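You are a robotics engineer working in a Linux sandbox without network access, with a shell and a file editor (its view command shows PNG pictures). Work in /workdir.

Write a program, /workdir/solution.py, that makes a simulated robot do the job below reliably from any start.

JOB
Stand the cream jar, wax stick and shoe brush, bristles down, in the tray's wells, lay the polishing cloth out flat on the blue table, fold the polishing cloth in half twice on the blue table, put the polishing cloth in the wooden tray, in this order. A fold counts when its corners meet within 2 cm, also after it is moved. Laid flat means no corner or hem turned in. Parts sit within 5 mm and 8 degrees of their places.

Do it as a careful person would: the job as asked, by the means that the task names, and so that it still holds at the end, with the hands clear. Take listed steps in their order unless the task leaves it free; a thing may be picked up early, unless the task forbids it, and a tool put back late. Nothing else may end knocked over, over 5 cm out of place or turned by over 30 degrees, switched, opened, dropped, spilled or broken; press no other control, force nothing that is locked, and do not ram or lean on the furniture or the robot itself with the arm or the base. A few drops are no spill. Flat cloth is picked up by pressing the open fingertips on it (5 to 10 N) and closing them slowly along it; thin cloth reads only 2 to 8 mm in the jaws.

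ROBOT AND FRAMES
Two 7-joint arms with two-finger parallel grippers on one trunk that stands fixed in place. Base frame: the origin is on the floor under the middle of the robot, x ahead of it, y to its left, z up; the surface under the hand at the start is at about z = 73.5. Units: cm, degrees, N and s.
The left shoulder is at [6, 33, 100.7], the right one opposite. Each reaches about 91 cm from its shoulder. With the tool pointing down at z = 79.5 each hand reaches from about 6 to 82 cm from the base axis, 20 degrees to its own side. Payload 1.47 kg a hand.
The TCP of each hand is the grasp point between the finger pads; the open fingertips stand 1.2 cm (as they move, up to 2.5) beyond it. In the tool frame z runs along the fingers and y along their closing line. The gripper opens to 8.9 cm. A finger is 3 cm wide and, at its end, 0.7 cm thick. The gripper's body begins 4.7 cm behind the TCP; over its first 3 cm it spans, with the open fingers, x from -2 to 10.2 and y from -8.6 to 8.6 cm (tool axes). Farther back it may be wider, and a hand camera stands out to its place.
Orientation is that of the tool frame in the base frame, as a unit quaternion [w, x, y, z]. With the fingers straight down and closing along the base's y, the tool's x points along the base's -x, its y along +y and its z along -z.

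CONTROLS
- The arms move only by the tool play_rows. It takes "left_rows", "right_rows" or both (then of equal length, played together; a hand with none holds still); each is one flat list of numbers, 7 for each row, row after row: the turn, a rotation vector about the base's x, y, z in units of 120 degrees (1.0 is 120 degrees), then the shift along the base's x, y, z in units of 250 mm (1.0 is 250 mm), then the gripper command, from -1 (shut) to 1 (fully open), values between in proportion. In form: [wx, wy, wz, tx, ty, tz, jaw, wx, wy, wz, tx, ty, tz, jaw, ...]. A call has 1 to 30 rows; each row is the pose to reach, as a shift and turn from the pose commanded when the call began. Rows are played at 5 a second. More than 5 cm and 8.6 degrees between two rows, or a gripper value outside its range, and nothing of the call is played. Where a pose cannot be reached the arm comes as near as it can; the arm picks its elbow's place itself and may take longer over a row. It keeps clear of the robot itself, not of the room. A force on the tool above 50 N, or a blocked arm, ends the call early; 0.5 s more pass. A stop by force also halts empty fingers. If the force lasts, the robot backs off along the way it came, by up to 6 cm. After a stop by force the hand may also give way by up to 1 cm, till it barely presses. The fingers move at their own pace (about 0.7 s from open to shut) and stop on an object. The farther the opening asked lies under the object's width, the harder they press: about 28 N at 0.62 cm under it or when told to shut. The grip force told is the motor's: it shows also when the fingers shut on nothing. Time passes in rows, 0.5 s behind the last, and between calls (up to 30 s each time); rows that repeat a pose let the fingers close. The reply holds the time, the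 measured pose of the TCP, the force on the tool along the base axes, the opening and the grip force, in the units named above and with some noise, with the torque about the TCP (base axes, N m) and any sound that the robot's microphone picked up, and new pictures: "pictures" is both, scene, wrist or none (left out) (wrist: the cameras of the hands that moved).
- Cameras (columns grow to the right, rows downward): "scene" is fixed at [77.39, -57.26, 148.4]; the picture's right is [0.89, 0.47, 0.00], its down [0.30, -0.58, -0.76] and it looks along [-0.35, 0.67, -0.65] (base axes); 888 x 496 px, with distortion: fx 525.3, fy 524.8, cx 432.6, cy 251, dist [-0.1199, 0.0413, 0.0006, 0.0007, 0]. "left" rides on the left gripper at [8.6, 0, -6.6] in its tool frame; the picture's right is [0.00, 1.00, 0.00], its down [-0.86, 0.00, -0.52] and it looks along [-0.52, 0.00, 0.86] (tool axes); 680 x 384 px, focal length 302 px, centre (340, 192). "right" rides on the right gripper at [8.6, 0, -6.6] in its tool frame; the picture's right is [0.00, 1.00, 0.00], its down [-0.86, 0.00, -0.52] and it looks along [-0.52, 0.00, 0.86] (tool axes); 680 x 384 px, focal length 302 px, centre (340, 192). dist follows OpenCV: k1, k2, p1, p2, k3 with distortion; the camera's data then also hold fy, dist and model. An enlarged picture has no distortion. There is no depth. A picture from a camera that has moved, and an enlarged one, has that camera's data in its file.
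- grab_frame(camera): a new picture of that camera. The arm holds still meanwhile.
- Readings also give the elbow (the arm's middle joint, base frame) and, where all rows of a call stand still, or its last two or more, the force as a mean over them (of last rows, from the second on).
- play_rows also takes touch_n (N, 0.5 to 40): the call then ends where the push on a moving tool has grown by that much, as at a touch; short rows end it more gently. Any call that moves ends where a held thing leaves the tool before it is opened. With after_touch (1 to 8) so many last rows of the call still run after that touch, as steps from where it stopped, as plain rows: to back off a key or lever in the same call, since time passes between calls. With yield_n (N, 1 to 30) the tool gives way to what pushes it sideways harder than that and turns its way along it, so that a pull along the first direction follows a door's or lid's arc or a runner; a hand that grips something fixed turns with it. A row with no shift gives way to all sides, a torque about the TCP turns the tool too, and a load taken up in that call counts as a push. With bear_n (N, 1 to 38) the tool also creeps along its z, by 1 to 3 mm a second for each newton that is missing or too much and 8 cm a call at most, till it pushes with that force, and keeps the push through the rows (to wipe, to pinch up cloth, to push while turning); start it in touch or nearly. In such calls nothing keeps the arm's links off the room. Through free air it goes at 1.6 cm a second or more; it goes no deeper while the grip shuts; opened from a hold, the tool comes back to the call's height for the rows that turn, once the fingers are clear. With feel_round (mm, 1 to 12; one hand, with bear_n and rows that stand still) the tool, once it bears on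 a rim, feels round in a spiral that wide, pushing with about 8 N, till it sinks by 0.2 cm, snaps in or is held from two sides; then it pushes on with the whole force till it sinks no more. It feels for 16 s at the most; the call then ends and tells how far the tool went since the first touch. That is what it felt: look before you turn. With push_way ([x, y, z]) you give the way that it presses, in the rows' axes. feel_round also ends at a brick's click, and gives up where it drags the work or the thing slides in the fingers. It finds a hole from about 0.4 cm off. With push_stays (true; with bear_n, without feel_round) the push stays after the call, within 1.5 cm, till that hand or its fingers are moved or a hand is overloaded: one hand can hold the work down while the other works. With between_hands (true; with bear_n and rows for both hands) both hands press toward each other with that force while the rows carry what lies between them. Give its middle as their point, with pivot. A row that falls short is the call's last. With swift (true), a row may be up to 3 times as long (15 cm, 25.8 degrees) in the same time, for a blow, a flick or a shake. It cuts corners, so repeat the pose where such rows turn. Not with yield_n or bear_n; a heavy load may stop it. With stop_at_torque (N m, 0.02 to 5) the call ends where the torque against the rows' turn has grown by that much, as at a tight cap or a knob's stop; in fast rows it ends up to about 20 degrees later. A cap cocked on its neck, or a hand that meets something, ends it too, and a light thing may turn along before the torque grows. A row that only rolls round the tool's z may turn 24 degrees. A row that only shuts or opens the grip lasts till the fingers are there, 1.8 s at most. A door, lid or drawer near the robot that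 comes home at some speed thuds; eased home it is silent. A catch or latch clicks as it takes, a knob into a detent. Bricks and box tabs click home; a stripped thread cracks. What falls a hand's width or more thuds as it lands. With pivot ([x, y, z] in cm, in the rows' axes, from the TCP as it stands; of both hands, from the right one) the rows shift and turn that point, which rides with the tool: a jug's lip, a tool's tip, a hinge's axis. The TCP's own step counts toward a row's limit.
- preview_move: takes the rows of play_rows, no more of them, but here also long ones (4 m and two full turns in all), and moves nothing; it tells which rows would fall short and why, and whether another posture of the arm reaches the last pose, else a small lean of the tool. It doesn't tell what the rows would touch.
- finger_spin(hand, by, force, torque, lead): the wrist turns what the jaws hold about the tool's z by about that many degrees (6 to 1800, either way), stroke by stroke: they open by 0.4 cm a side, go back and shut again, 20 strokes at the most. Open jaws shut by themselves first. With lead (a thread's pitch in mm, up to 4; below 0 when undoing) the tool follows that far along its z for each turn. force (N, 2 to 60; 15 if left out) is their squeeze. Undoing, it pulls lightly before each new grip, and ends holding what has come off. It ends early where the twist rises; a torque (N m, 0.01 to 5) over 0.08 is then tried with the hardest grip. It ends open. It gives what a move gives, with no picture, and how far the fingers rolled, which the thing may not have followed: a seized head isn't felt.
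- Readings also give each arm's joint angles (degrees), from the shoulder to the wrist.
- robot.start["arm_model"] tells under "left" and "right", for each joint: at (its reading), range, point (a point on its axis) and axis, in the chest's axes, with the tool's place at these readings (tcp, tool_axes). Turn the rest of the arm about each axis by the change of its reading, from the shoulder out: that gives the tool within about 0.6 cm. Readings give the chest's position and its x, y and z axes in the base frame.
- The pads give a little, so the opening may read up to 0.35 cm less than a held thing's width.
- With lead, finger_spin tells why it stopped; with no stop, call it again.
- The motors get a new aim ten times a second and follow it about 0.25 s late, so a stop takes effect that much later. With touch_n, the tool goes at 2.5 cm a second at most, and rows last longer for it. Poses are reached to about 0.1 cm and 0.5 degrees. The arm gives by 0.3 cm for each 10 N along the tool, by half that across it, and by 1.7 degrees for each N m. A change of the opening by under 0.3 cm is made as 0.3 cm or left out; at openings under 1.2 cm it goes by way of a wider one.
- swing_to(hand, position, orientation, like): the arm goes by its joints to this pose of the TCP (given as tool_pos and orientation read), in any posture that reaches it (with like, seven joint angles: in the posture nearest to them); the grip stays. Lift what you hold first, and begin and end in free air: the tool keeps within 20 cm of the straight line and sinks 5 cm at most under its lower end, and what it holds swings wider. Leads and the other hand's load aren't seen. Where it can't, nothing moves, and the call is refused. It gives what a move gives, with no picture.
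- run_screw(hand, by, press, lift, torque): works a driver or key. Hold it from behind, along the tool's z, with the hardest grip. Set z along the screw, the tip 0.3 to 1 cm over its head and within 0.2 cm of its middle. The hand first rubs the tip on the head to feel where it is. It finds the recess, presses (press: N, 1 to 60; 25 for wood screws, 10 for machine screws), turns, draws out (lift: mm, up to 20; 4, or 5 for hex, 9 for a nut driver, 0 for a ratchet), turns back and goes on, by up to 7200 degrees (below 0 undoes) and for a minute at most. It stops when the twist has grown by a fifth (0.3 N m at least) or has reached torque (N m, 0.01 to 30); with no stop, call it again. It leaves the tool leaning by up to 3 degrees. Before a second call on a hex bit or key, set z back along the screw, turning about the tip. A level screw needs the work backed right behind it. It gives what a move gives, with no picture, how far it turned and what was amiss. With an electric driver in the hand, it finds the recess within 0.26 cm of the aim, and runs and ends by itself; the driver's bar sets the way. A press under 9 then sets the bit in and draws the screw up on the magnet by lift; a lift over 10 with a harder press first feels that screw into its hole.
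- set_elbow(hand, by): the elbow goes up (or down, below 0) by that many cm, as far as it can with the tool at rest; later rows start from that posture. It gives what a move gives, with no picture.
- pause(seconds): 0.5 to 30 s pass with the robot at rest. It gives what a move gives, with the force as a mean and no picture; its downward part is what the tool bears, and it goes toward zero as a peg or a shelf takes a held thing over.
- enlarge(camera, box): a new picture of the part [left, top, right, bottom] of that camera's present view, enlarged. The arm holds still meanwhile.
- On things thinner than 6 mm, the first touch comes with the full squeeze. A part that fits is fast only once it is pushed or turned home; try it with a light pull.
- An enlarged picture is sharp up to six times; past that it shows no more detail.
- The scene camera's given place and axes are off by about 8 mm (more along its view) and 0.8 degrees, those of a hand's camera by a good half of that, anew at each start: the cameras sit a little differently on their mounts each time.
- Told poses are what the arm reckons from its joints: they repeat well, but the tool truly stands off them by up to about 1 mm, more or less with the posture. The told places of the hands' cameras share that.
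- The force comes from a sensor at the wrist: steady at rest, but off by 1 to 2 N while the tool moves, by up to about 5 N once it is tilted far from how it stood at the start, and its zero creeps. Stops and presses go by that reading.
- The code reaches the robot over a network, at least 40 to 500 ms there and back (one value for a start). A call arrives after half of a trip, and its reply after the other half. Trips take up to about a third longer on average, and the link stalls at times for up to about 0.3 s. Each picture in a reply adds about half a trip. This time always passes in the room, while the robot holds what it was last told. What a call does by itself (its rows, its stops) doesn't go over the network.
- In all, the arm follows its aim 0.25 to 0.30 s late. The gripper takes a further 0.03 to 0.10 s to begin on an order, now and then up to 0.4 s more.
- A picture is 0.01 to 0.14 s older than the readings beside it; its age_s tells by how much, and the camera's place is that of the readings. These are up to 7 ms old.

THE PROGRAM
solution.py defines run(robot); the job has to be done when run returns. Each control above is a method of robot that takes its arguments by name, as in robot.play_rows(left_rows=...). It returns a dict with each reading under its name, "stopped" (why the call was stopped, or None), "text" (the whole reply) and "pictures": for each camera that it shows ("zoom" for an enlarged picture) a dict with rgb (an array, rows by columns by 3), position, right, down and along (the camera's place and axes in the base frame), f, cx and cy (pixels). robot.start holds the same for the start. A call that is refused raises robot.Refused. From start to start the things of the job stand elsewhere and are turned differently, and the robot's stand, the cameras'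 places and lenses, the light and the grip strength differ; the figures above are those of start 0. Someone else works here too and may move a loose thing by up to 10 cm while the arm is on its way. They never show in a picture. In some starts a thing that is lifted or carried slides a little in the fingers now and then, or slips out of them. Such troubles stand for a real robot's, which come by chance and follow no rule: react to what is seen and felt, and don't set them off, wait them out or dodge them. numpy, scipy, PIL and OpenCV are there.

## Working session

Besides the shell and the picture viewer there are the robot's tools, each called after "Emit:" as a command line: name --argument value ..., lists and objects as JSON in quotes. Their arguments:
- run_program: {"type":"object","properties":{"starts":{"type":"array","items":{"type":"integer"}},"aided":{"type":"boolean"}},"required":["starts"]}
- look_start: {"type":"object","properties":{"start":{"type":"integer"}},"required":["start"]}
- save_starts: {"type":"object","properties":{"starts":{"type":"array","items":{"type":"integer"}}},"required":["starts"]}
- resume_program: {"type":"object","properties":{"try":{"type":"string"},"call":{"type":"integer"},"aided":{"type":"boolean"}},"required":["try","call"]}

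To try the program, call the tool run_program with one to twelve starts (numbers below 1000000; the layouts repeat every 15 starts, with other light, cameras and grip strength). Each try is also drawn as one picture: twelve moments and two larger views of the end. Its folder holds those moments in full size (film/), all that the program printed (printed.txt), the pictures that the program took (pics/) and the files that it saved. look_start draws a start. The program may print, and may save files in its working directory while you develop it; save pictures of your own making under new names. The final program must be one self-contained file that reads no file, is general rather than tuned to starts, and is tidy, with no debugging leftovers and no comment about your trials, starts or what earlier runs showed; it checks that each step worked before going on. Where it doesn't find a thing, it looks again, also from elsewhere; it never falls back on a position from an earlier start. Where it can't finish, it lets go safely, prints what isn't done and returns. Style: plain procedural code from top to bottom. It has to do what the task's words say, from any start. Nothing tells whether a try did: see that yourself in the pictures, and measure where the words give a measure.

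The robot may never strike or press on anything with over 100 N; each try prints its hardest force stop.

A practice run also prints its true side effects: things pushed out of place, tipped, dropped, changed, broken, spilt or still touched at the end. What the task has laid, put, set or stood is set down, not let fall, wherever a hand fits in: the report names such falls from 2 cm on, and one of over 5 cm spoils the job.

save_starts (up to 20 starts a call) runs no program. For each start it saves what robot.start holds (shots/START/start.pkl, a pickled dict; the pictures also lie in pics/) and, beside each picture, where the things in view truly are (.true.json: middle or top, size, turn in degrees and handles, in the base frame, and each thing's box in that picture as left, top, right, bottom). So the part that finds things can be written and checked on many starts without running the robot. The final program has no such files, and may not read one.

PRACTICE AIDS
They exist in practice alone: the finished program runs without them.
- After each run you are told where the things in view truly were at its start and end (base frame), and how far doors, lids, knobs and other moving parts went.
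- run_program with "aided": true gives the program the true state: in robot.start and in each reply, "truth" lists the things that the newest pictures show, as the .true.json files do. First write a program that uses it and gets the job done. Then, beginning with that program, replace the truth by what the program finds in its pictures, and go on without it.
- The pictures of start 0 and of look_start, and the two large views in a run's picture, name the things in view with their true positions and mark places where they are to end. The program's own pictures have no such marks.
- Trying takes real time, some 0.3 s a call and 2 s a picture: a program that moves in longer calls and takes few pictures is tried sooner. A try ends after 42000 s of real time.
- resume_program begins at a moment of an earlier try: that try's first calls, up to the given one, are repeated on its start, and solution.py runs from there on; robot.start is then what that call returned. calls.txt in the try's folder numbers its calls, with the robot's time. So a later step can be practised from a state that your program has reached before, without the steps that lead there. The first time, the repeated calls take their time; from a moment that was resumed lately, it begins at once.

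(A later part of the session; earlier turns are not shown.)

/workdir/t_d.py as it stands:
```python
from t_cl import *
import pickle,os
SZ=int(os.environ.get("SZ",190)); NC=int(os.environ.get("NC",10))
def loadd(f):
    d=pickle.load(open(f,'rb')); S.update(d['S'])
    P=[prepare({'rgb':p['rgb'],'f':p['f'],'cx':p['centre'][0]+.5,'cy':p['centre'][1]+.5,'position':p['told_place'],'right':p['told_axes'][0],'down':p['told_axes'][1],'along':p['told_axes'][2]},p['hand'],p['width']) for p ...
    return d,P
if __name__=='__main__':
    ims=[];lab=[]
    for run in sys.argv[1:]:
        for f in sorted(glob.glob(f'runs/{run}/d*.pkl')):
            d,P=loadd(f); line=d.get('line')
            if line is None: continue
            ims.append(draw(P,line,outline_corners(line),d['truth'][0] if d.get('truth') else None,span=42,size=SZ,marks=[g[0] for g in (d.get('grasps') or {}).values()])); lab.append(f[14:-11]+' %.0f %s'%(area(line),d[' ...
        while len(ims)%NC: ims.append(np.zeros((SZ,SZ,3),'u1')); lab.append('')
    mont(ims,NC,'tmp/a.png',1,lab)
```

```bash
cd /workdir && cat src/c_items.py; cat x_head.py; cat build.py; cat t_ov.py; cat v6.py
```

```text
# ---------------------------------------------------------------- getting to know the place

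def look_down(attempt=0):
    """Pictures of the whole table from above, one from each hand; each attempt looks from elsewhere."""
    x, y, height = [(62.0, 0.0, 42.0), (54.0, 6.0, 42.0), (65.0, 10.0, 34.0), (47.0, -5.0, 42.0)][attempt % 4]
    move({hand: [raised(hand, 18.0), reaching(hand, *view_pose((x, y + SIDE[hand] * 20.0), height))] for hand in HANDS},
         step=4.8, widths=dict.fromkeys(HANDS, FULL_OPEN), settle=2)
    for hand in HANDS:
        S["posture"].setdefault(hand, list(S["now"][hand + "_joint angles"]))
        unwind(hand)
    return [take_picture(hand) for hand in HANDS]


def free_spot(pictures, near, radius):
    """The spot closest to this one with so much bare blue table all round it, or with the most that there is."""
    grid = map_points(*S["table"], 0.5, 0.0)
    blue = np.any([sample(colours(picture)["blue"], project(picture, grid)) > 0.5 for picture in pictures], 0)
    room = 0.5 * ndimage.distance_transform_edt(np.pad(ndimage.median_filter(blue, 3), 1))[1:-1, 1:-1]
    spots = grid[room >= min(radius, room.max())][:, :2]
    return spots[np.argmin(length(spots - near))]


def lane():
    """The y of the middle of the free table beside the tray."""
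    (_, right), (_, left) = S["table"]
    sides = on_tray(rectangle((0, 0), TRAY_SIZE))[:, 1]
    return (right + sides.min()) / 2 if sides.min() - right > left - sides.max() else (left + sides.max()) / 2


def feel_table(spot):
    """Measure the table's height by touching it."""
    travel({"right": pose(at_height(spot, 6.0), 0.0)})
    if touch_down("right", 8.0):
        S["now"] = S["robot"].pause(seconds=0.5)
        S["z"] = tcp("right")[2] - tip_length(FULL_OPEN) - 0.03 * max(force("right")[2], 0.0)
    note('table z', S["z"], force("right"))  #DBG


def survey():
    """Find the table and the tray, and see how the cameras sit on the hands."""
    move({hand: [raised(hand, 30.0), pose(at_height((46.0, SIDE[hand] * 25.0), 33.0), 0.0)] for hand in HANDS},
         step=4.8, settle=0)
    pictures = look_down()
    S["cast"] = {picture["hand"]: measure_cast(picture) for picture in pictures}
    S["table"] = measure_table(pictures)
    if S["table"] is None:
        return False
    feel_table(free_spot(pictures, (45.0, -20.0), 7.0))
    S["tray"] = search_tray(pictures)
    for hand, views in (("left", [((2, -2), 18.5, -90, 10), ((1, -2), 11.0, 0, 15)]),
                        ("right", [((2, -10), 20.0, 90, 31), ((-2, -7), 11.5, 40, 20)])):
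        park(OTHER[hand])
        for offset, height, heading, pitch in views:
            travel({hand: reaching(hand, at_height(S["tray"][:2] + offset, height), heading, pitch * way(heading))})
            pictures.append(take_picture(hand))
    S["tray"], quality = fit_tray(pictures, S["tray"], calibrate=True, reaches=(12, 8, 5, 3, 2, 2))
    S["table"] = measure_table(pictures[:2])
    note('survey', S["tray"], quality, S["mount"], S["table"].ravel(), S["cast"])  #DBG
    return quality > 0.3


def refresh_tray(pictures):
    """Check that the tray is where it was, else find it anew; tells whether it is seen."""
    tray, quality = fit_tray(pictures, S["tray"])
    note('tray', tray, quality)  #DBG
    if quality < 0.6:
        anew = fit_tray(pictures, search_tray(pictures), reaches=(10, 6, 4, 2.5, 2))
        tray, quality = max((tray, quality), anew, key=lambda fit: fit[1])
        note('tray anew', tray, quality)  #DBG
    if quality >= 0.45:
        S["tray"] = tray
    return quality >= 0.45


# ---------------------------------------------------------------- room among the things

def gap_to(name, frame, points):
    """The distance of each point from a thing; below zero inside it."""
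    thing = THINGS[name]
    local = np.abs((points - middle_of(name, frame)) @ frame[1])
    if name == "shoe brush":
        beyond = local - np.array([thing["span"], thing["width"], thing["height"]]) / 2
    else:
        beyond = np.c_[length(local[:, :2]) - thing["width"] / 2, local[:, 2] - thing["height"] / 2]
    return length(np.maximum(beyond, 0)) + np.minimum(beyond.max(1), 0)


def clearance(points, name):
    """The least room that these points have from the tray, the other things and the surroundings."""
    gaps = [gap_to(other, frame, points) for other, frame in S["frames"].items() if other != name]
    floor = points[:, 2] - S["z"] - TRAY_HEIGHT * (over_tray(points, 0.4) & ~over_bay(points, -0.5))
    return min(np.min(gap) for gap in [*gaps, floor + 0.6, -np.max(intrusions(points), 0)])


def in_cloth(points, pictures):
    """Which points lie before the cloth in all pictures that show them, and so may lie in it."""
    inside, seen = points[:, 2] < S["z"] + 9.0, False
    for picture in pictures:
        pixels = project(picture, points)
        shown = sample(picture["clear"], pixels) > 0.5
        inside = inside & (~shown | (sample(colours(picture)["cloth"], pixels) > 0.3))
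        seen = seen | shown
    return inside & seen


# ---------------------------------------------------------------- standing the things in the wells
# A hold is a thing's frame in the axes of the tool that grips it.

def well_frame(name):
    return on_tray(WELLS[name], TRAY_FLOOR), about(UP, S["tray"][2] + 90.0)


def hold_of(frame, hand_pose):
    axes = tool_axes(*hand_pose[1:])
    return (frame[0] - hand_pose[0]) @ axes, axes.T @ frame[1]


def frame_of(hold, hand_pose):
    return in_base(hold[0], hand_pose), tool_axes(*hand_pose[1:]) @ hold[1]


def pose_for(hand, hold, frame, turn=0.0):
    """The hand's pose that brings what it holds to this frame, turned about the vertical."""
    axes = about(UP, turn) @ frame[1] @ hold[1].T
    return pose(frame[0] - axes @ hold[0], *heading_and_lean(axes, outward(hand, frame[0])))


def squared(name, hold):
    """The hold once the closing fingers have turned and centred the thing between them."""
    axes = hold[1]
    up = unit(axes[:, 2] * [1, 0, 1])
    long = np.cross([0, 1, 0], up)
    long = long * np.sign(long @ axes[:, 0]) if name == "shoe brush" else long
    axes = np.c_[long, np.cross(up, long), up]
    grip = placed(UP * THINGS[name]["grip"], hold) * [1, 0, 1]
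    return grip - up * THINGS[name]["grip"], axes


def is_tipped(frame):
    return tilt_of(frame) > 15


def girth(name, frame):
    """The thing's size between the fingers; a tipped one is gripped along the axis that it has tipped about."""
    return THINGS[name]["span" if is_tipped(frame) else "width"]


def grasp_pose(name, frame, heading, pitch, roll):
    """The pose at which the fingertips grip the thing, a standing one high enough to stay above the tray's rim."""
    if is_tipped(frame) or name == "shoe brush":
        heading = nearest_turn(angle_of(frame[1][:, 0]) + 90.0 * is_tipped(frame), heading, 180.0)
    lean = pitch * way(heading) + roll * way(heading + 90)
    axes, grip, lowest = tool_axes(heading, lean), placed(UP * THINGS[name]["grip"], frame), frame[0][2] + 2.25
    if is_tipped(frame):
        grip = middle_of(name, frame)
        lowest = max(S["z"] + ground(grip) + 0.2, grip[2] - 1.3)
    depth = (grip[2] - lowest - 1.5 * abs(axes[2, 0])) / -axes[2, 2]
    return pose(grip + (depth - tip_length(girth(name, frame))) * axes[:, 2], heading, lean)


def strain(hand, hand_pose):
    """A cost for poses near the end of the arm's reach or of the wrist's roll."""
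    spare = min(spare_reach(hand, hand_pose), spare_reach(hand, shifted(hand_pose, 5 * UP)))
    if spare < 0.4:
        return np.inf
    return max(0.0, 2.5 - spare) + max(0.0, abs(hand_pose[1] - outward(hand, hand_pose[0])) - 100) / 25


def best_turn(hand, name, hold, goal):
    """The turn of the thing at its goal that suits the hand best, with its cost."""
    options, width = [], min(THINGS[name]["span" if abs(hold[1][1, 0]) > 0.7 else "width"] + 1.4, FULL_OPEN)
    for turn in range(0, 360, 180 if name == "shoe brush" and over_tray(goal[0]) else 30):
        hand_pose = pose_for(hand, hold, goal, turn)
        room = clearance(hand_points(hand_pose, width), name)
        options.append((strain(hand, hand_pose) + (np.inf if room < 0.3 else 6 * max(0.0, 0.8 - room))
                        + 0.5 * abs(way(hand_pose[1] - S["tray"][2])[0]), turn))
    return min(options)


def table_pose(hand, name, hold):
    """The cost and the pose of setting the thing down on the free spot: upright if it can be, else on its side."""
    options = []
    for tilt in (0.0, 90.0, -90.0):
        goal = tipped(name, at_height(S["spot"], THINGS[name]["width" if tilt else "height"] / 2), 0.0, tilt)
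        cost, turn = best_turn(hand, name, hold, goal)
        options.append((cost + abs(tilt) / 4, pose_for(hand, hold, goal, turn)))
    return min(options, key=lambda option: option[0])


def plan_grasp(name, frame, pictures):
    """The best hand, grasp and opening for the thing, and whether it can go straight to its well so; or None."""
    best, lying, along = (np.inf, None), is_tipped(frame), angle_of(frame[1][:, 0])
    headings = along + np.arange(90 * lying, 360, 180 if lying or name == "shoe brush" else 15)
    leans = product(range(-35, 56, 5), [0]) if lying else product(range(-30, 31, 10), range(-20, 21, 4))
    for hand, (pitch, roll), heading in product(HANDS, sorted(leans, key=length), headings):
        heading = nearest_turn(heading, outward(hand, frame[0]))
        hand_pose = grasp_pose(name, frame, heading, pitch, roll)
        cost, hold = strain(hand, hand_pose) + (pitch / 18) ** 2 + abs(roll) / 2, hold_of(frame, hand_pose)
        if cost >= best[0]:
            continue
        direct = np.inf if lying or abs(roll) > 4 else best_turn(hand, name, squared(name, hold), well_frame(name))[0]
        detour = np.inf if direct < 8 else 8 + table_pose(hand, name, hold)[0]
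        for extra in (2.4, 1.4):
            width = min(girth(name, frame) + extra, FULL_OPEN)
            fingers, body = (np.vstack([in_base(points, shifted(hand_pose, lift * UP)) for lift in lifts])
                             for points, lifts in ((finger_points(width), (0, 2)), (body_points(width), (0,))))
            room = min(clearance(fingers, name), clearance(body, name) - 0.3)
            total = (cost + min(direct, detour) + 2.4 - extra + (np.inf if room < 0.2 else 4 * max(0.0, 0.8 - room))
                     + 0.5 * max(np.max(intrusions(body + 8 * UP)), 0.0)
                     + 30 * in_cloth(fingers, pictures).mean() + 10 * in_cloth(body, pictures).mean())
            if total < best[0]:
                best = (total, (hand, (heading, pitch, roll), width, direct <= detour))
    note('plan', name, best)  #DBG
    return best[1]


def look_closely(hand, name, frame):
    """The thing's frame as the hand's camera now sees it, or None; also the picture."""
    picture = take_picture(hand)
    seen, _ = fit_resting(name, [picture], frame)
    quality = agreement(name, picture, seen, colourless=0.65)
    note('close', name, middle_of(name, seen), angle_of(seen[1][:, 0]), quality, tr(name, 'centre'), tr(name, 'yaw'))  #DBG
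    if quality < 0.6:
        seen = search_thing(name, [picture], least=0.6) or (seen if quality > 0.36 else None)
    if seen is None:
        S["misses"].append(frame[0])
    elif name == "cream jar" and tilt_of(seen) > 75:
        seen = ended_as_seen(name, picture, seen)
    return seen, picture


def close_in(name, frame, pictures):
    """Bring a hand close over the thing, following it if it has moved.

    Gives the hand, the thing's frame, the grasp and whether that suits the well; or None.
    """
    for _ in range(3):
        plan, planned = plan_grasp(name, frame, pictures), frame
        if plan is None:
            S["misses"].append(frame[0])
            return None
        hand, grasp, width, direct = plan
        park(OTHER[hand])
        for above in (4.0, -1.0):
            over = shifted(grasp_pose(name, frame, *grasp), (THINGS[name]["height"] + above + 2 * is_tipped(frame)) * UP)
            if above > 0:
                travel({hand: reaching(hand, *over, spare=0.3)}, {hand: width})
            else:
                go(hand, over, step=2.0, settle=2)
            frame, picture = look_closely(hand, name, frame)
            if frame is None:
                return None
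            if length(frame[0] - planned[0]) > 1.5:
                pictures = [*pictures, picture]
                break
        else:
            return hand, frame, grasp, direct
    return None


def grip_thing(hand, name, frame, grasp):
    """Lower the hand and shut it on the thing; gives the hold, or None."""
    target = grasp_pose(name, frame, *grasp)
    go(hand, shifted(target, (tcp(hand)[2] - target[0][2] - 0.5) * UP), target, step=0.5, touch_n=6.0)
    if tcp(hand)[2] > target[0][2] + 0.5:
        return None
    set_jaws({hand: girth(name, frame) - 1.0}, rows=5, wait=3)
    note('gripped', opening(hand), S["now"][hand + "_grip_force"], force(hand))  #DBG
    if not holds(hand):
        return None
    if is_tipped(frame) or abs(grasp[2]) > 4:
        return hold_of(frame, pose_now(hand))
    gripped = frame_of(squared(name, hold_of(frame, pose_now(hand))), pose_now(hand))
    seen, quality = fit_thing(name, [take_picture(hand)], gripped, np.append(way(target[1]), 0.0), slack=0.4)
    note('hold', seen[0] - gripped[0], quality, middle_of(name, seen), tr(name, 'centre'), tr(name, 'tilt'))  #DBG
    return hold_of(seen if quality > 0.45 else gripped, pose_now(hand))


def holds(hand):
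    """Whether the jaws, told to shut to a centimetre under the thing's width, stand at that width."""
    return 0.5 < opening(hand) - S["width"][hand] < 1.35


def carry(hand, name, hold, target, pictures):
    """Lift the thing just over what is in its way and bring the hand to the target; tells whether it came along."""
    body = placed(np.vstack(THINGS[name]["parts"]), hold)
    ends = [pose_now(hand), target]
    lows = [in_base(body, end)[:, 2].min() - S["z"] for end in ends]
    for height in np.arange(TRAY_HEIGHT + 1.2, 11.0):
        over = [reaching(hand, *shifted(end, max(0.0, height - low) * UP), spare=0.3) for end, low in zip(ends, lows)]
        swept = np.vstack([in_base(body, [a + (b - a) * share for a, b in zip(*over)]) for share in np.linspace(0, 1, 20)])
        if clearance(swept, name) > 1.0 and not in_cloth(swept[::3] - UP, pictures).any():
            break
    note('carry at', height)  #DBG
    return not (go(hand, over[0], step=1.5, settle=0) or not holds(hand)
                or go(hand, over[1], target, step=2.5, settle=2) or not holds(hand))


def lower_into(hand, target, depth):
    """Lower the thing from this depth over the target, feeling round for the well; tells whether it is in."""
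    for offset in [np.zeros(2), *circle((0, 0), 0.25, 6)]:
        aim = shifted(target, np.append(offset, 0.0))
        go(hand, shifted(aim, depth * UP), step=1.0)
        go(hand, shifted(aim, -0.3 * UP), step=0.25, touch_n=3.0)
        note('lower', offset, tcp(hand)[2] - target[0][2], force(hand), S["now"][hand + "_torque"], opening(hand))  #DBG
        if tcp(hand)[2] - target[0][2] < 1.0:
            return True
        go(hand, shifted(pose_now(hand), 0.5 * UP), step=1.0, settle=0)
    return False


def put_in_well(hand, name, hold, pictures):
    """Carry the held thing to its well, see where that now is and lower it in; tells whether it went in."""
    rim = TRAY_HEIGHT - TRAY_FLOOR
    for _ in range(3):
        _, turn = best_turn(hand, name, hold, well_frame(name))
        target = pose_for(hand, hold, well_frame(name), turn)
        if not carry(hand, name, hold, shifted(target, (rim + 1.5) * UP), pictures):
            return False
        picture = take_picture(hand)
        picture["clear"] &= ~hull_mask(picture, placed(np.vstack(THINGS[name]["parts"]), frame_of(hold, pose_now(hand))), 10)
        refresh_tray([picture])
        aim = pose_for(hand, hold, well_frame(name), turn)
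        if length(aim[0] - target[0]) < 1.5:
            return lower_into(hand, aim, rim + 0.5)
    return False


def put_on_table(hand, name, hold, pictures):
    """Set the held thing down where it can be taken with a better grasp."""
    if carry(hand, name, hold, shifted(table_pose(hand, name, hold)[1], 2.0 * UP), pictures):
        touch_down(hand, 2.6)


def let_go(hand):
    set_jaws({hand: min(max(opening(hand), S["width"][hand] + 1.0) + 1.4, FULL_OPEN)}, rows=3)
    go(hand, raised(hand, 13.0), step=1.5)


def stands_in_well(name, picture, felt):
    """Whether the picture shows the thing in its well; it has to be plainer if the thing was not felt to go in."""
    frame, quality = fit_resting(name, [picture], well_frame(name), [0.4], hidden=TRAY_HEIGHT - TRAY_FLOOR)
    note('in well', name, frame[0] - well_frame(name)[0], quality, tr(name, 'centre'), tr(name, 'tilt'))  #DBG
    return quality > (0.3 if felt or name == "wax stick" else 0.57) and length(frame[0] - well_frame(name)[0]) < 0.5


def stand_in_well(name):
    """Find the thing, carry it to its well and check that it stands there."""
    for attempt in range(10):
        pictures = look_down(attempt)
        refresh_tray(pictures)
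        frames = {other: well_frame(other) if other in S["stood"] else search_thing(other, pictures) for other in THINGS}
        S["frames"] = {other: frame for other, frame in frames.items() if frame is not None}
        S["spot"] = free_spot(pictures, (52.0, lane() + 10.0), 7.0)
        near = frames[name] and close_in(name, frames[name], pictures)
        if not near:
            continue
        hand, frame, grasp, direct = near
        S["touched"].add(name)
        hold = grip_thing(hand, name, frame, grasp)
        felt = hold and direct and put_in_well(hand, name, hold, pictures) and holds(hand)
        if hold and holds(hand) and not felt:
            put_on_table(hand, name, hold, pictures)
        over_well = length((tcp(hand) - well_frame(name)[0])[:2]) < 3.0
        let_go(hand)
        if over_well and stands_in_well(name, take_picture(hand), felt):
            return True
    return False
def resume(robot, run):
    begin(robot)
    S.update(pickle.load(open('/workdir/runs/%s/state.pkl' % run, 'rb')))
    S['now'] = robot.pause(seconds=0.5); S['calls'] = 0; S['pinched'] = {}; S['doubtful'] = []
    S['width'] = {h: (opening(h) if opening(h) > 1 else 0.0) for h in HANDS}
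import sys,glob,re
parts=sorted(glob.glob('src/[a-y]_*.py'))
mode=sys.argv[1] if len(sys.argv)>1 else 'dbg'
txt=''.join(open(p).read() for p in parts)
open('sol_lib.py','w').write(txt)
if mode=='final':
    txt=''.join(l for l in txt.splitlines(True) if not l.rstrip().endswith('#DBG'))
    txt=re.sub(r'\n{4,}','\n\n\n',txt)
elif mode!='dbg': txt+='\n\n'+open(mode).read()
open('solution.py','w').write(txt)
compile(txt,'solution.py','exec')
import sol_lib as L, dev, time, numpy as np, cv2, pickle, json
from sol_lib import *
from mont import mont
L.note=lambda *a:print('  ',*a)
def state(run):
    S.update(pickle.load(open(f'runs/{run}/state.pkl','rb')))
def pic(run,name,w):
    return prepare(dev.load(f'runs/{run}/pics/{name}.png'),'left' if 'left' in name else 'right',w)
def crop(p,P,pts,span=9,size=500):
    u=project(p,P);sc=size/(span*p['f']/length(p['told_place']-P))
    im=cv2.warpAffine(p['rgb'][:,:,::-1],np.array([[sc,0,size/2-sc*u[0]],[0,sc,size/2-sc*u[1]]]),(size,size),flags=cv2.INTER_CUBIC)
    im=(255*(im/255.)**0.65).astype('u1')
    for v in project(p,pts): cv2.circle(im,tuple(np.round((v-u)*sc+size/2).astype(int)),1,(0,255,0),-1)
    return im
if __name__=='__main__':
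  ims=[]
  for run,name,w,n,xy,yaw,z in [('007_start0','044_left',4.3,'cream jar',(70.6,8.4),0,0),('007_start0','104_left',3.4,'shoe brush',(71.1,24.0),90,0),('007_start0','038_left',6.8,'wax stick',(76.1,22.1),0,0),('007_start0','111_left',3.4,'wax stick',(76.1,22.1),0,0),('007_start0','040_left',6.8,'shoe brush',(71.0,24.0),90,0),('007_start0','100_left',5.8,'shoe brush',(71.0,24.0),90,0)]:
    state(run);p=pic(run,name,w);f=(np.array([*xy,73.5+z]),about(UP,yaw))
    ims.append(crop(p,middle_of(n,f),silhouette(p,placed(THINGS[n]['hull'],f))[0],span=11 if 'brush' in n else 8))
  mont(ims,3,'tmp/a.png')
import sys,glob,json,numpy as np,cv2
from mont import mont
def hovers(run):
    out=[]
    for f in sorted(glob.glob(f'runs/{run}/pics/*_[lr]*t.json')):
        d=json.load(open(f))
        if d['position'][0]<35 and d['position'][2]<92: out.append(f[:-5]+'.png')
    return out
if __name__=='__main__':
    fs=[hovers(a.split(':')[0])[int(k)] for a in sys.argv[1:] for k in a.split(':')[1:]]
    mont([cv2.imread(f)[:,170:510] for f in fs],4,'tmp/a.png',1,[f[5:16]+f[-13:-4] for f in fs])
```

```bash
cd /workdir && cat st.py; cat bite.py; cat jut.py; cat ply.py; ls runs | tail -40; python3 st.py 062
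```

```text
import sys,re,glob
for run in sorted(glob.glob('runs/%s_start*'%sys.argv[1]),key=lambda r:int(r.split('start')[1])):
    out=[];stage=0
    for l in open(run+'/log.txt'):
        l=re.sub(r'array|np.float64|[()]','',l); b=l.split('] ',1)[1].strip() if '] ' in l else ''
        if b.startswith('LAY'): out.append('L%s%d'%({'12.0':'o','10.0':'e','38.0':'t'}.get(b.split()[1].strip(','),'?'),b.count("'")//2))
        elif b.startswith('wiped'): out.append('W')
        elif b.startswith('put down'): out.append('PUT')
        elif b.startswith('slid'): out.append('s')
        elif b.startswith('lifted') and "'" not in b: out.append('g'+'/'.join(re.findall(r'(\d\.\d+), \[',b)))
        elif b.startswith('folded?'):
            w=b.split(); d=eval(b.split('DIST')[1][2:]); s=sorted(d)
            t='F%s:%s'%(w[1],'/'.join(map(str,s[:2])) if s[2]>12 else s[-1])
            t=t[3:]
            if not [o for o in out if o[0].isdigit()] or [o for o in out if o[0].isdigit()][-1]!=t: out.append(t)
        elif b.startswith('!!'): out.append('!')
    print(run.split('start')[1],' '.join(o for o in out if o!='!'))
import sys,re,glob,numpy as np
np.set_printoptions(precision=1,suppress=True,linewidth=200)
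for run in sorted(glob.glob('runs/%s_start*'%sys.argv[1]),key=lambda r:int(r.split('start')[1])):
    want=None
    for l in open(run+'/log.txt'):
        l=re.sub(r'array|np.float64|[()]','',l); b=l.split('] ',1)[1].strip() if '] ' in l else ''
        if b.startswith('LOOK [['): before=np.array(eval(b[5:b.index(']]')+2]))
        if b.startswith('touched'): touch=re.findall(r'([-\d.]+) *\]',b)
        if b.startswith('lifted') and "'" not in b: want='/'.join(re.findall(r'(\d\.\d+), \[',b))
        elif b.startswith('LOOK'): want=None
        elif want and b.startswith('snap carried'):
            c=np.array(eval(b[13:b.index(']]')+2])); T=np.array([[float(x) for x in t.split(',')] for t in re.findall(r'\[([^\[\]]+)\]',b[b.index(']]')+2:])])
            h=int(np.argmin([np.linalg.norm(c-t,axis=1).min() for t in T])); k=[i for i in np.argsort(before[:,2]) if before[i,0]<38]
            print(run.split('start')[1],want,'LR'[h],touch,'before',*[before[i,[0,2]]-[34,73.5] for i in k],'| in hand',*[(c[i]-T[h]+[0,0,2.45]) for i in k]); want=None
import sys,re,glob,pickle
from t_d import *
np.set_printoptions(precision=1,suppress=True,linewidth=200)
for run in sorted(glob.glob('runs/%s_start*'%sys.argv[1])):
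    G={}
    for l in open(run+'/log.txt'):
        l=re.sub(r'array|np.float64|[()]','',l); b=l.split('] ',1)[1].strip() if '] ' in l else ''
        if b.startswith('lifted') and "'" not in b: G[int(l.split('#')[1].split(']')[0])]='/'.join(re.findall(r'(\d\.\d+), \[',b))
    fs=sorted(glob.glob(run+'/d*_see.pkl')); ns=[int(f[-11:-8]) for f in fs]
    for f,n,m in zip(fs,ns,ns[1:]):
        g=[v for k,v in G.items() if n<k<m]
        d=pickle.load(open(f,'rb')); S.update(d['S']); line=d['line']; near,far=near_and_far(line)
        if near[0]>S['edge']+0.3: L0=length(far-near)
        if not g: continue
        c=np.array(d['truth'][0]); c=c[c[:,0]<37]
        o=[S['edge']-np.median(line[(np.abs(line[:,1]-near[1]-s*5.7)<1.2)&(line[:,0]<near[0]+3),0]) for s in (1,0,-1)]
        print(run[-2:],'strip' if area(line)>300 else 'square',g[0],'o L/M/R',np.array(o),'box',round(S['edge']-near[0],1),'len',round(length(far-near)-L0,1),'true',np.sort(34-c[:,0]),'edge %.2f'%S['edge'])
import sys,re,glob,pickle
from t_d import *
np.set_printoptions(precision=1,suppress=True,linewidth=200,sign=' ',floatmode='fixed')
A=[]
for run in sorted(sum([glob.glob('runs/%s_start*'%r) for r in sys.argv[1:]],[])):
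    D=[pickle.load(open(f,'rb')) for f in sorted(glob.glob(run+'/d*_see.pkl'))]
    for a,b in zip(D,D[1:]):
        if a['line'] is None or b['line'] is None or not a['truth'] or not b['truth']: continue
        if area(a['line'])>380 and area(b['line'])<260:
            c,e=np.array(a['truth'][0]),np.array(b['truth'][0])
            o=np.argsort(c[:,0]); n,f=o[:2],o[2:]
            f=f[np.argsort(c[f,2]+e[f,2])]            # bottom, top
            bn=[k for k in n if (k-f[0])%2][0]; tn=[k for k in n if k!=bn][0]
            m=e[f].mean(0)
            row=np.r_[(c[tn]-c[bn])[:2],(c[f[1]]-c[f[0]])[:2],e[tn]-m,e[bn]-m]
            print(run[5:8],run[-3:],'near T-B',row[:2],'far T-B',row[2:4],'| after: inner',row[4:7],'outer',row[7:],'max %.1f'%cdist(e,e).max())
            if cdist(e,e).max()<4: A.append(row)
print(np.mean(A,0),np.std(A,0))
051_start5
052_start5
053_start0
054_start0
055_start0
056_start0
057_start0
058_start0
059_start0
060_start0
061_start0
062_start15
062_start16
062_start17
062_start18
062_start19
062_start20
062_start21
062_start22
062_start23
062_start24
062_start25
062_start29
063_start18
064_start18
065_start18
066_start18
067_start18
068_start18
069_start0
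069_start11
069_start2
069_start4
069_start5
069_start6
069_start7
069_start9
070_start0
070_start11
070_start7
15 Lo1 Le2 Lt2 0.4/2.6 s 0.7/2.5 s 0.4/2.5 g0.29/0.29 2.4 s s 0.9 g0.38/0.38 0.7
16 Lo1 Le2 Lt2 0.3/0.5 s 0.5/0.7 g0.25/0.29 1.4 s 1.5 s 1.4 g0.4/0.4 1.5
17 Lo1 Lt2 Le2 Lt2 0.4/0.5 s 0.4/0.6 g0.28/0.25 1.1 s 1.3 g0.45/0.39 0.9
18 Le2 Le2 Lt2 Le2 Lt2 0.7/0.7 s 0.5/0.6 g1.15/0.29 0.7/2.8 g0.35/0.96 0.8/2.1 g0.38/1.15 0.8/1.7 s 0.7/1.2 g0.06/1.15 0.7/1.7 g0.35/0.93 0.8/1.6
19 Le2 Le2 Le2 Le2 Lt2 Le2 W Lt2 0.4/1.1 s 0.5/1.0 g0.32/0.27 1.8 s 2.0 g0.41/0.41 1.6
20 Le2 Lt2 0.8/0.8 s 0.8/1.1 g0.29/0.24 1.1 s 1.3 g0.43/0.36 2.9 s 2.3 g0.36/0.36 2.5 g0.24/0.41 1.7 s 1.8 g0.43/0.41 1.5
21 Le2 Lt2 0.1/0.3 s g0.2/0.28 1.2 s g0.32/0.41 g0.48/0.41
22 Le2 Le2 PUT PUT Le1 Le2 Lt2 0.3/0.5 s g0.24/0.2 18.7 s 18.6 g0.4/0.4 18.5
23 Lo1 Le2 Le2 Le2 Le2 Lt2 0.6/0.6 s 0.6/0.7 g0.24/0.27 0.9 s 1.0 s 0.8 g0.41/0.48 0.7
24 Le2 Le2 Lt2 W Le2 0.3/1.0 s 0.5/1.0 g0.28/0.28 2.4 s 2.7 g0.44/0.44 2.2
25 Lo1 Le2 Lt2 0.5/1.0 s 0.6/0.9 g0.19/0.29 1.0 s 1.4 g0.38/0.93 1.6 g0.38/0.96 1.4 s 1.7 g0.38/0.35 s g0.38/0.32 1.6
29 Lo1 Le2 Le2 Le2 PUT Le2 Lt2 PUT Le2 Lt2 Le2 Le2 1.0/6.1 s 0.8/7.5 g0.32/0.16 0.8/7.6 g0.32/0.16 0.9/8.0 s 0.9/7.9 g0.28/0.2 15.6 s 15.5 s g0.4/0.4 16.0
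```

```bash
cd /workdir && python3 build.py && python3 jut.py 062; python3 bite.py 062; cat t_d.py; cat t_k.py | head -30; python3 v6.py 062_start15:0:1 062_start18:0:1 062_start22:0 062_start25:0:1:2
```

```text
15 strip 0.29/0.29 o L/M/R [1.3 1.1 1. ] box 1.7 len 0.2 true [0.9 1.1] edge 33.98
15 square 0.38/0.38 o L/M/R [1.7 1.8 1.3] box 1.9 len -0.1 true [1.  1.  1.1 1.4] edge 34.00
16 strip 0.25/0.29 o L/M/R [1.7 1.6 1.5] box 1.7 len -0.2 true [1.3 1.5] edge 34.11
16 square 0.4/0.4 o L/M/R [1.7 1.5 1.5] box 1.9 len -0.1 true [-0.1  0.7  0.8  1.3] edge 34.06
17 strip 0.28/0.25 o L/M/R [2.3 1.4 1.2] box 2.4 len 0.4 true [1.  1.2] edge 34.15
17 square 0.45/0.39 o L/M/R [2.3 2.3 2.3] box 2.3 len 0.1 true [0.9 1.5 1.6 1.7] edge 34.12
18 strip 1.15/0.29 o L/M/R [2.2 1.2 1.6] box 2.2 len -0.3 true [1.  1.5] edge 34.03
18 strip 0.35/0.96 o L/M/R [1.4 1.1 2. ] box 2.5 len -0.2 true [-0.6  1.9] edge 34.03
18 strip 0.38/1.15 o L/M/R [1.2 1.3 1.6] box 2.2 len -0.9 true [0.7 2.5] edge 34.05
18 strip 0.06/1.15 o L/M/R [0.9 1.  1.8] box 2.2 len -0.6 true [0.7 1.6] edge 34.08
18 strip 0.35/0.93 o L/M/R [1.4 1.3 1.5] box 2.0 len -1.0 true [0.6 2.2] edge 34.11
19 strip 0.32/0.27 o L/M/R [1.8 1.7 1.5] box 1.9 len 0.0 true [1.  1.4] edge 34.03
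19 square 0.41/0.41 o L/M/R [2.3 1.8 1.6] box 2.3 len -0.1 true [0.1 0.8 1.5 1.8] edge 34.07
20 strip 0.29/0.24 o L/M/R [1.8 1.5 1.2] box 2.1 len 0.1 true [0.9 1.4] edge 34.03
20 square 0.43/0.36 o L/M/R [2.  2.2 1.9] box 2.3 len -0.3 true [1.2 1.4 1.9 2. ] edge 34.03
20 square 0.36/0.36 o L/M/R [1.9 1.8 1.6] box 2.1 len -0.1 true [-0.5  0.3  0.6  0.7] edge 34.04
20 square 0.24/0.41 o L/M/R [1.2 1.2 0.9] box 1.6 len 0.2 true [-1.8 -0.2  0.2  0.4] edge 34.03
20 square 0.43/0.41 o L/M/R [1.9 1.8 1.4] box 2.0 len -0.2 true [0.9 1.  1.2 1.2] edge 34.06
21 strip 0.2/0.28 o L/M/R [1.8 1.7 1.4] box 2.0 len -0.1 true [1.3 1.4] edge 34.10
21 square 0.32/0.41 o L/M/R [2.1 2.4 1.7] box 2.5 len 0.1 true [0.9 1.3 1.5 1.8] edge 34.05
21 square 0.48/0.41 o L/M/R [1.5 1.6 0.9] box 1.6 len -0.1 true [0.5 0.7 0.9 1.2] edge 34.10
22 strip 0.24/0.2 o L/M/R [1.8 1.5 1.2] box 1.8 len 0.1 true [1.2 1.5] edge 33.69
22 square 0.4/0.4 o L/M/R [1.8 1.7 1.6] box 2.0 len -0.8 true [2.1 2.3 2.6] edge 33.57
23 strip 0.24/0.27 o L/M/R [1.9 1.7 1.2] box 1.9 len -0.1 true [1.1 1.5] edge 34.05
23 square 0.41/0.48 o L/M/R [1.9 1.7 1.3] box 1.9 len -0.1 true [0.8 0.9 1.1 1.3] edge 34.11
24 strip 0.28/0.28 o L/M/R [2.1 1.8 1.6] box 2.2 len 0.1 true [1.  1.4] edge 34.05
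24 square 0.44/0.44 o L/M/R [2.3 2.1 1.5] box 2.3 len -0.2 true [0.1 1.1 1.7 1.8] edge 34.05
25 strip 0.19/0.29 o L/M/R [1.8 1.8 1.4] box 1.9 len -0.3 true [1.3 1.5] edge 33.99
25 square 0.38/0.93 o L/M/R [2.2 2.2 1.8] box 2.4 len 0.1 true [1.6 1.6 1.8 2. ] edge 34.00
25 square 0.38/0.96 o L/M/R [1.9 2.  1.4] box 2.2 len 0.2 true [1.1 1.1 1.4 1.7] edge 34.01
25 square 0.38/0.35 o L/M/R [1.8 1.7 1.6] box 1.9 len 0.3 true [0.9 1.2 1.4 1.4] edge 34.00
25 square 0.38/0.32 o L/M/R [1.8 2.  2. ] box 2.1 len 0.4 true [1.  1.2 1.4 1.4] edge 34.03
29 strip 0.32/0.16 o L/M/R [2.  1.1 1.2] box 2.0 len -0.2 true [-1.5  0.9] edge 33.97
29 strip 0.32/0.16 o L/M/R [2.3 1.3 1.4] box 2.5 len 0.2 true [-1.2  1.6] edge 33.95
29 strip 0.28/0.2 o L/M/R [1.6 0.9 0.5] box 1.6 len -0.1 true [-1.7  0.6] edge 33.93
29 square 0.4/0.4 o L/M/R [1.8 1.3 1.6] box 1.8 len -0.5 true [1.  1.2 1.6] edge 34.02
15 0.29/0.29 R ['0.18', '0.24'] before [-1.1  0.1] [-0.9  0.4] | in hand [-0.1 -1.4  1.2] [ 0.  -1.5  1.3]
15 0.38/0.38 L ['0.44', '0.35'] before [-1.  -0.3] [-1.4  0.2] [-1.1  0.2] [-1.   0.6] | in hand [-0.1  1.3  0.5] [0.1 1.4 1.1] [-0.   1.6  0.5] [0.1 1.3 1.5]
16 0.25/0.29 R ['0.19', '0.26'] before [-1.5 -0.5] [-1.3  0.2] | in hand [-0.1 -1.3  0.4] [-0.  -1.8  1.8]
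16 0.4/0.4 L ['0.49', '0.46'] before [-0.8  0.1] [-0.7  0.6] [-1.3  0.7] [0.1 1. ] | in hand [-0.1  0.9  0.5] [-0.   1.6  0.7] [-0.1  1.4  1.7] [0.2 1.6 0.8]
17 0.28/0.25 R ['0.26', '0.22'] before [-1.2 -0.2] [-1.   0.4] | in hand [-0.  -1.6  1.4] [ 0.1 -1.4  1.5]
17 0.45/0.39 L ['0.54', '0.32'] before [-1.6 -0.4] [-1.7  0.1] [-1.5  0.1] [-0.9  0.6] | in hand [-0.1  1.3  0.6] [0.1 1.5 1.1] [-0.   1.5  0.8] [0.1 1.8 1.2]
19 0.32/0.27 R ['0.23', '0.26'] before [-1.  0.] [-1.4  0.1] | in hand [-0.1 -1.4  0.4] [-0.  -1.6  2. ]
19 0.41/0.41 L ['0.46', '0.41'] before [-1.5 -0.6] [-0.8 -0.5] [-1.8  0.5] [-0.1  0.7] | in hand [-0.1  0.9  0.1] [-0.1  1.5  0.5] [-0.1  1.8  2.1] [0.1 1.8 0.9]
20 0.29/0.24 R ['0.2', '0.21'] before [-1.4 -0.5] [-0.9  0.4] | in hand [-0.  -1.1  0.8] [ 0.1 -1.3  1.6]
20 0.43/0.41 L ['0.46', '0.33'] before [-1.  -0.2] [-1.2  0.1] [-1.2  1.2] [-0.9  1.6] | in hand [-0.1  1.3  0.6] [-0.   1.7  1.2] [0.1 1.7 1.6] [0.2 1.6 1.7]
21 0.2/0.28 R ['0.17', '0.22'] before [-1.4 -0.2] [-1.3  0.1] | in hand [-0.1 -1.3  0.5] [ 0.  -1.   2.2]
21 0.48/0.41 L ['0.42', '0.39'] before [-0.9  0.1] [-0.7  0.2] [-1.2  0.9] [-0.5  1. ] | in hand [-0.1  1.5  0.7] [0.  1.4 0.8] [0.  1.  1.6] [0.1 0.9 1.3]
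22 0.24/0.2 R ['0.19', '0.22'] before [-1.2 -0.1] [-1.5 -0.1] | in hand [ -2.4  11.1 -11.1] [-0.  -1.8  1.3]
22 0.4/0.4 L ['0.36', '0.44'] before [-2.6 -0.7] [-2.3 -0.5] [-2.1  0. ] | in hand [-0.1  0.2  1.5] [0.  1.  1.9] [0.1 1.2 2.1]
23 0.24/0.27 R ['0.17', '0.22'] before [-1.5 -0.4] [-1.1  0.2] | in hand [-0.1 -1.3  0.9] [-0.  -1.2  1.3]
23 0.41/0.48 L ['0.45', '0.37'] before [-1.1  0.1] [-0.9  0.5] [-1.3  0.7] [-0.8  0.8] | in hand [-0.1  1.6  0.6] [-0.   1.3  0.7] [-0.   1.3  1.3] [0.1 1.4 1.3]
24 0.28/0.28 R ['0.27', '0.29'] before [-1.  -0.1] [-1.4  0.2] | in hand [-0.  -1.5  0.5] [-0.  -1.6  1.9]
24 0.44/0.44 L ['0.53', '0.45'] before [-1.7 -0.3] [-1.8  0.2] [-1.1  0.2] [-0.1  1.8] | in hand [-0.2  0.6  1.1] [-0.1  1.7  2. ] [-0.1  1.4  1. ] [0.1 1.4 1. ]
25 0.19/0.29 R ['0.18', '0.19'] before [-1.5 -0.2] [-1.3  0.3] | in hand [ 0.1 -0.8  1. ] [ 0.1 -1.   1.4]
29 0.28/0.2 R ['0.15', '0.15'] before [1.7 0.1] [-0.6  0.7] | in hand [-0.7  9.9 -8.3] [-0.  -1.4  1. ]
29 0.4/0.4 L ['0.3', '0.35'] before [-1.6 -0.5] [-1.  0.] [-1.2  0.7] | in hand [0.1 1.3 0.8] [0.2 1.5 1.3] [0.3 1.2 1.4]
from t_cl import *
import pickle,os
SZ=int(os.environ.get("SZ",190)); NC=int(os.environ.get("NC",10))
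def loadd(f):
    d=pickle.load(open(f,'rb')); S.update(d['S'])
    P=[prepare({'rgb':p['rgb'],'f':p['f'],'cx':p['centre'][0]+.5,'cy':p['centre'][1]+.5,'position':p['told_place'],'right':p['told_axes'][0],'down':p['told_axes'][1],'along':p['told_axes'][2]},p['hand'],p['width']) for p in d['pictures']]
    return d,P
if __name__=='__main__':
    ims=[];lab=[]
    for run in sys.argv[1:]:
        for f in sorted(glob.glob(f'runs/{run}/d*.pkl')):
            d,P=loadd(f); line=d.get('line')
            if line is None: continue
            ims.append(draw(P,line,outline_corners(line),d['truth'][0] if d.get('truth') else None,span=42,size=SZ,marks=[g[0] for g in (d.get('grasps') or {}).values()])); lab.append(f[14:-11]+' %.0f %s'%(area(line),d['truth'][1] if d.get('truth') else ''))
        while len(ims)%NC: ims.append(np.zeros((SZ,SZ,3),'u1')); lab.append('')
    mont(ims,NC,'tmp/a.png',1,lab)
from t_ov import *
import glob
def load(f):
    d=pickle.load(open(f,'rb')); S.update(d['S'])
    d['pictures']=[prepare(dict(rgb=p['rgb'],f=p['f'],cx=p['centre'][0]+.5,cy=p['centre'][1]+.5,position=p['told_place'],right=p['told_axes'][0],down=p['told_axes'][1],along=p['told_axes'][2]),p['hand'],p['width']) for p in d['pictures']]
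    return d
if __name__=='__main__':
  ims=[];labs=[]
  for n in ('shoe brush','cream jar','wax stick'):
    for f in sorted(glob.glob('runs/069_*/d*_fall.pkl')):
        d=load(f)
        if d['name']!=n or 'centre' not in d['truth'] or d['truth']['centre'][2]<70: continue
        c=np.array(d['truth']['centre'])
        ims.append(crop(d['pictures'][0],c,c[None],span=13,size=170)); labs.append(f[9:16]+' %d'%d['truth']['tilt'])
  mont(ims,8,'tmp/a.png',1,labs)
  print(d['truth'])
```

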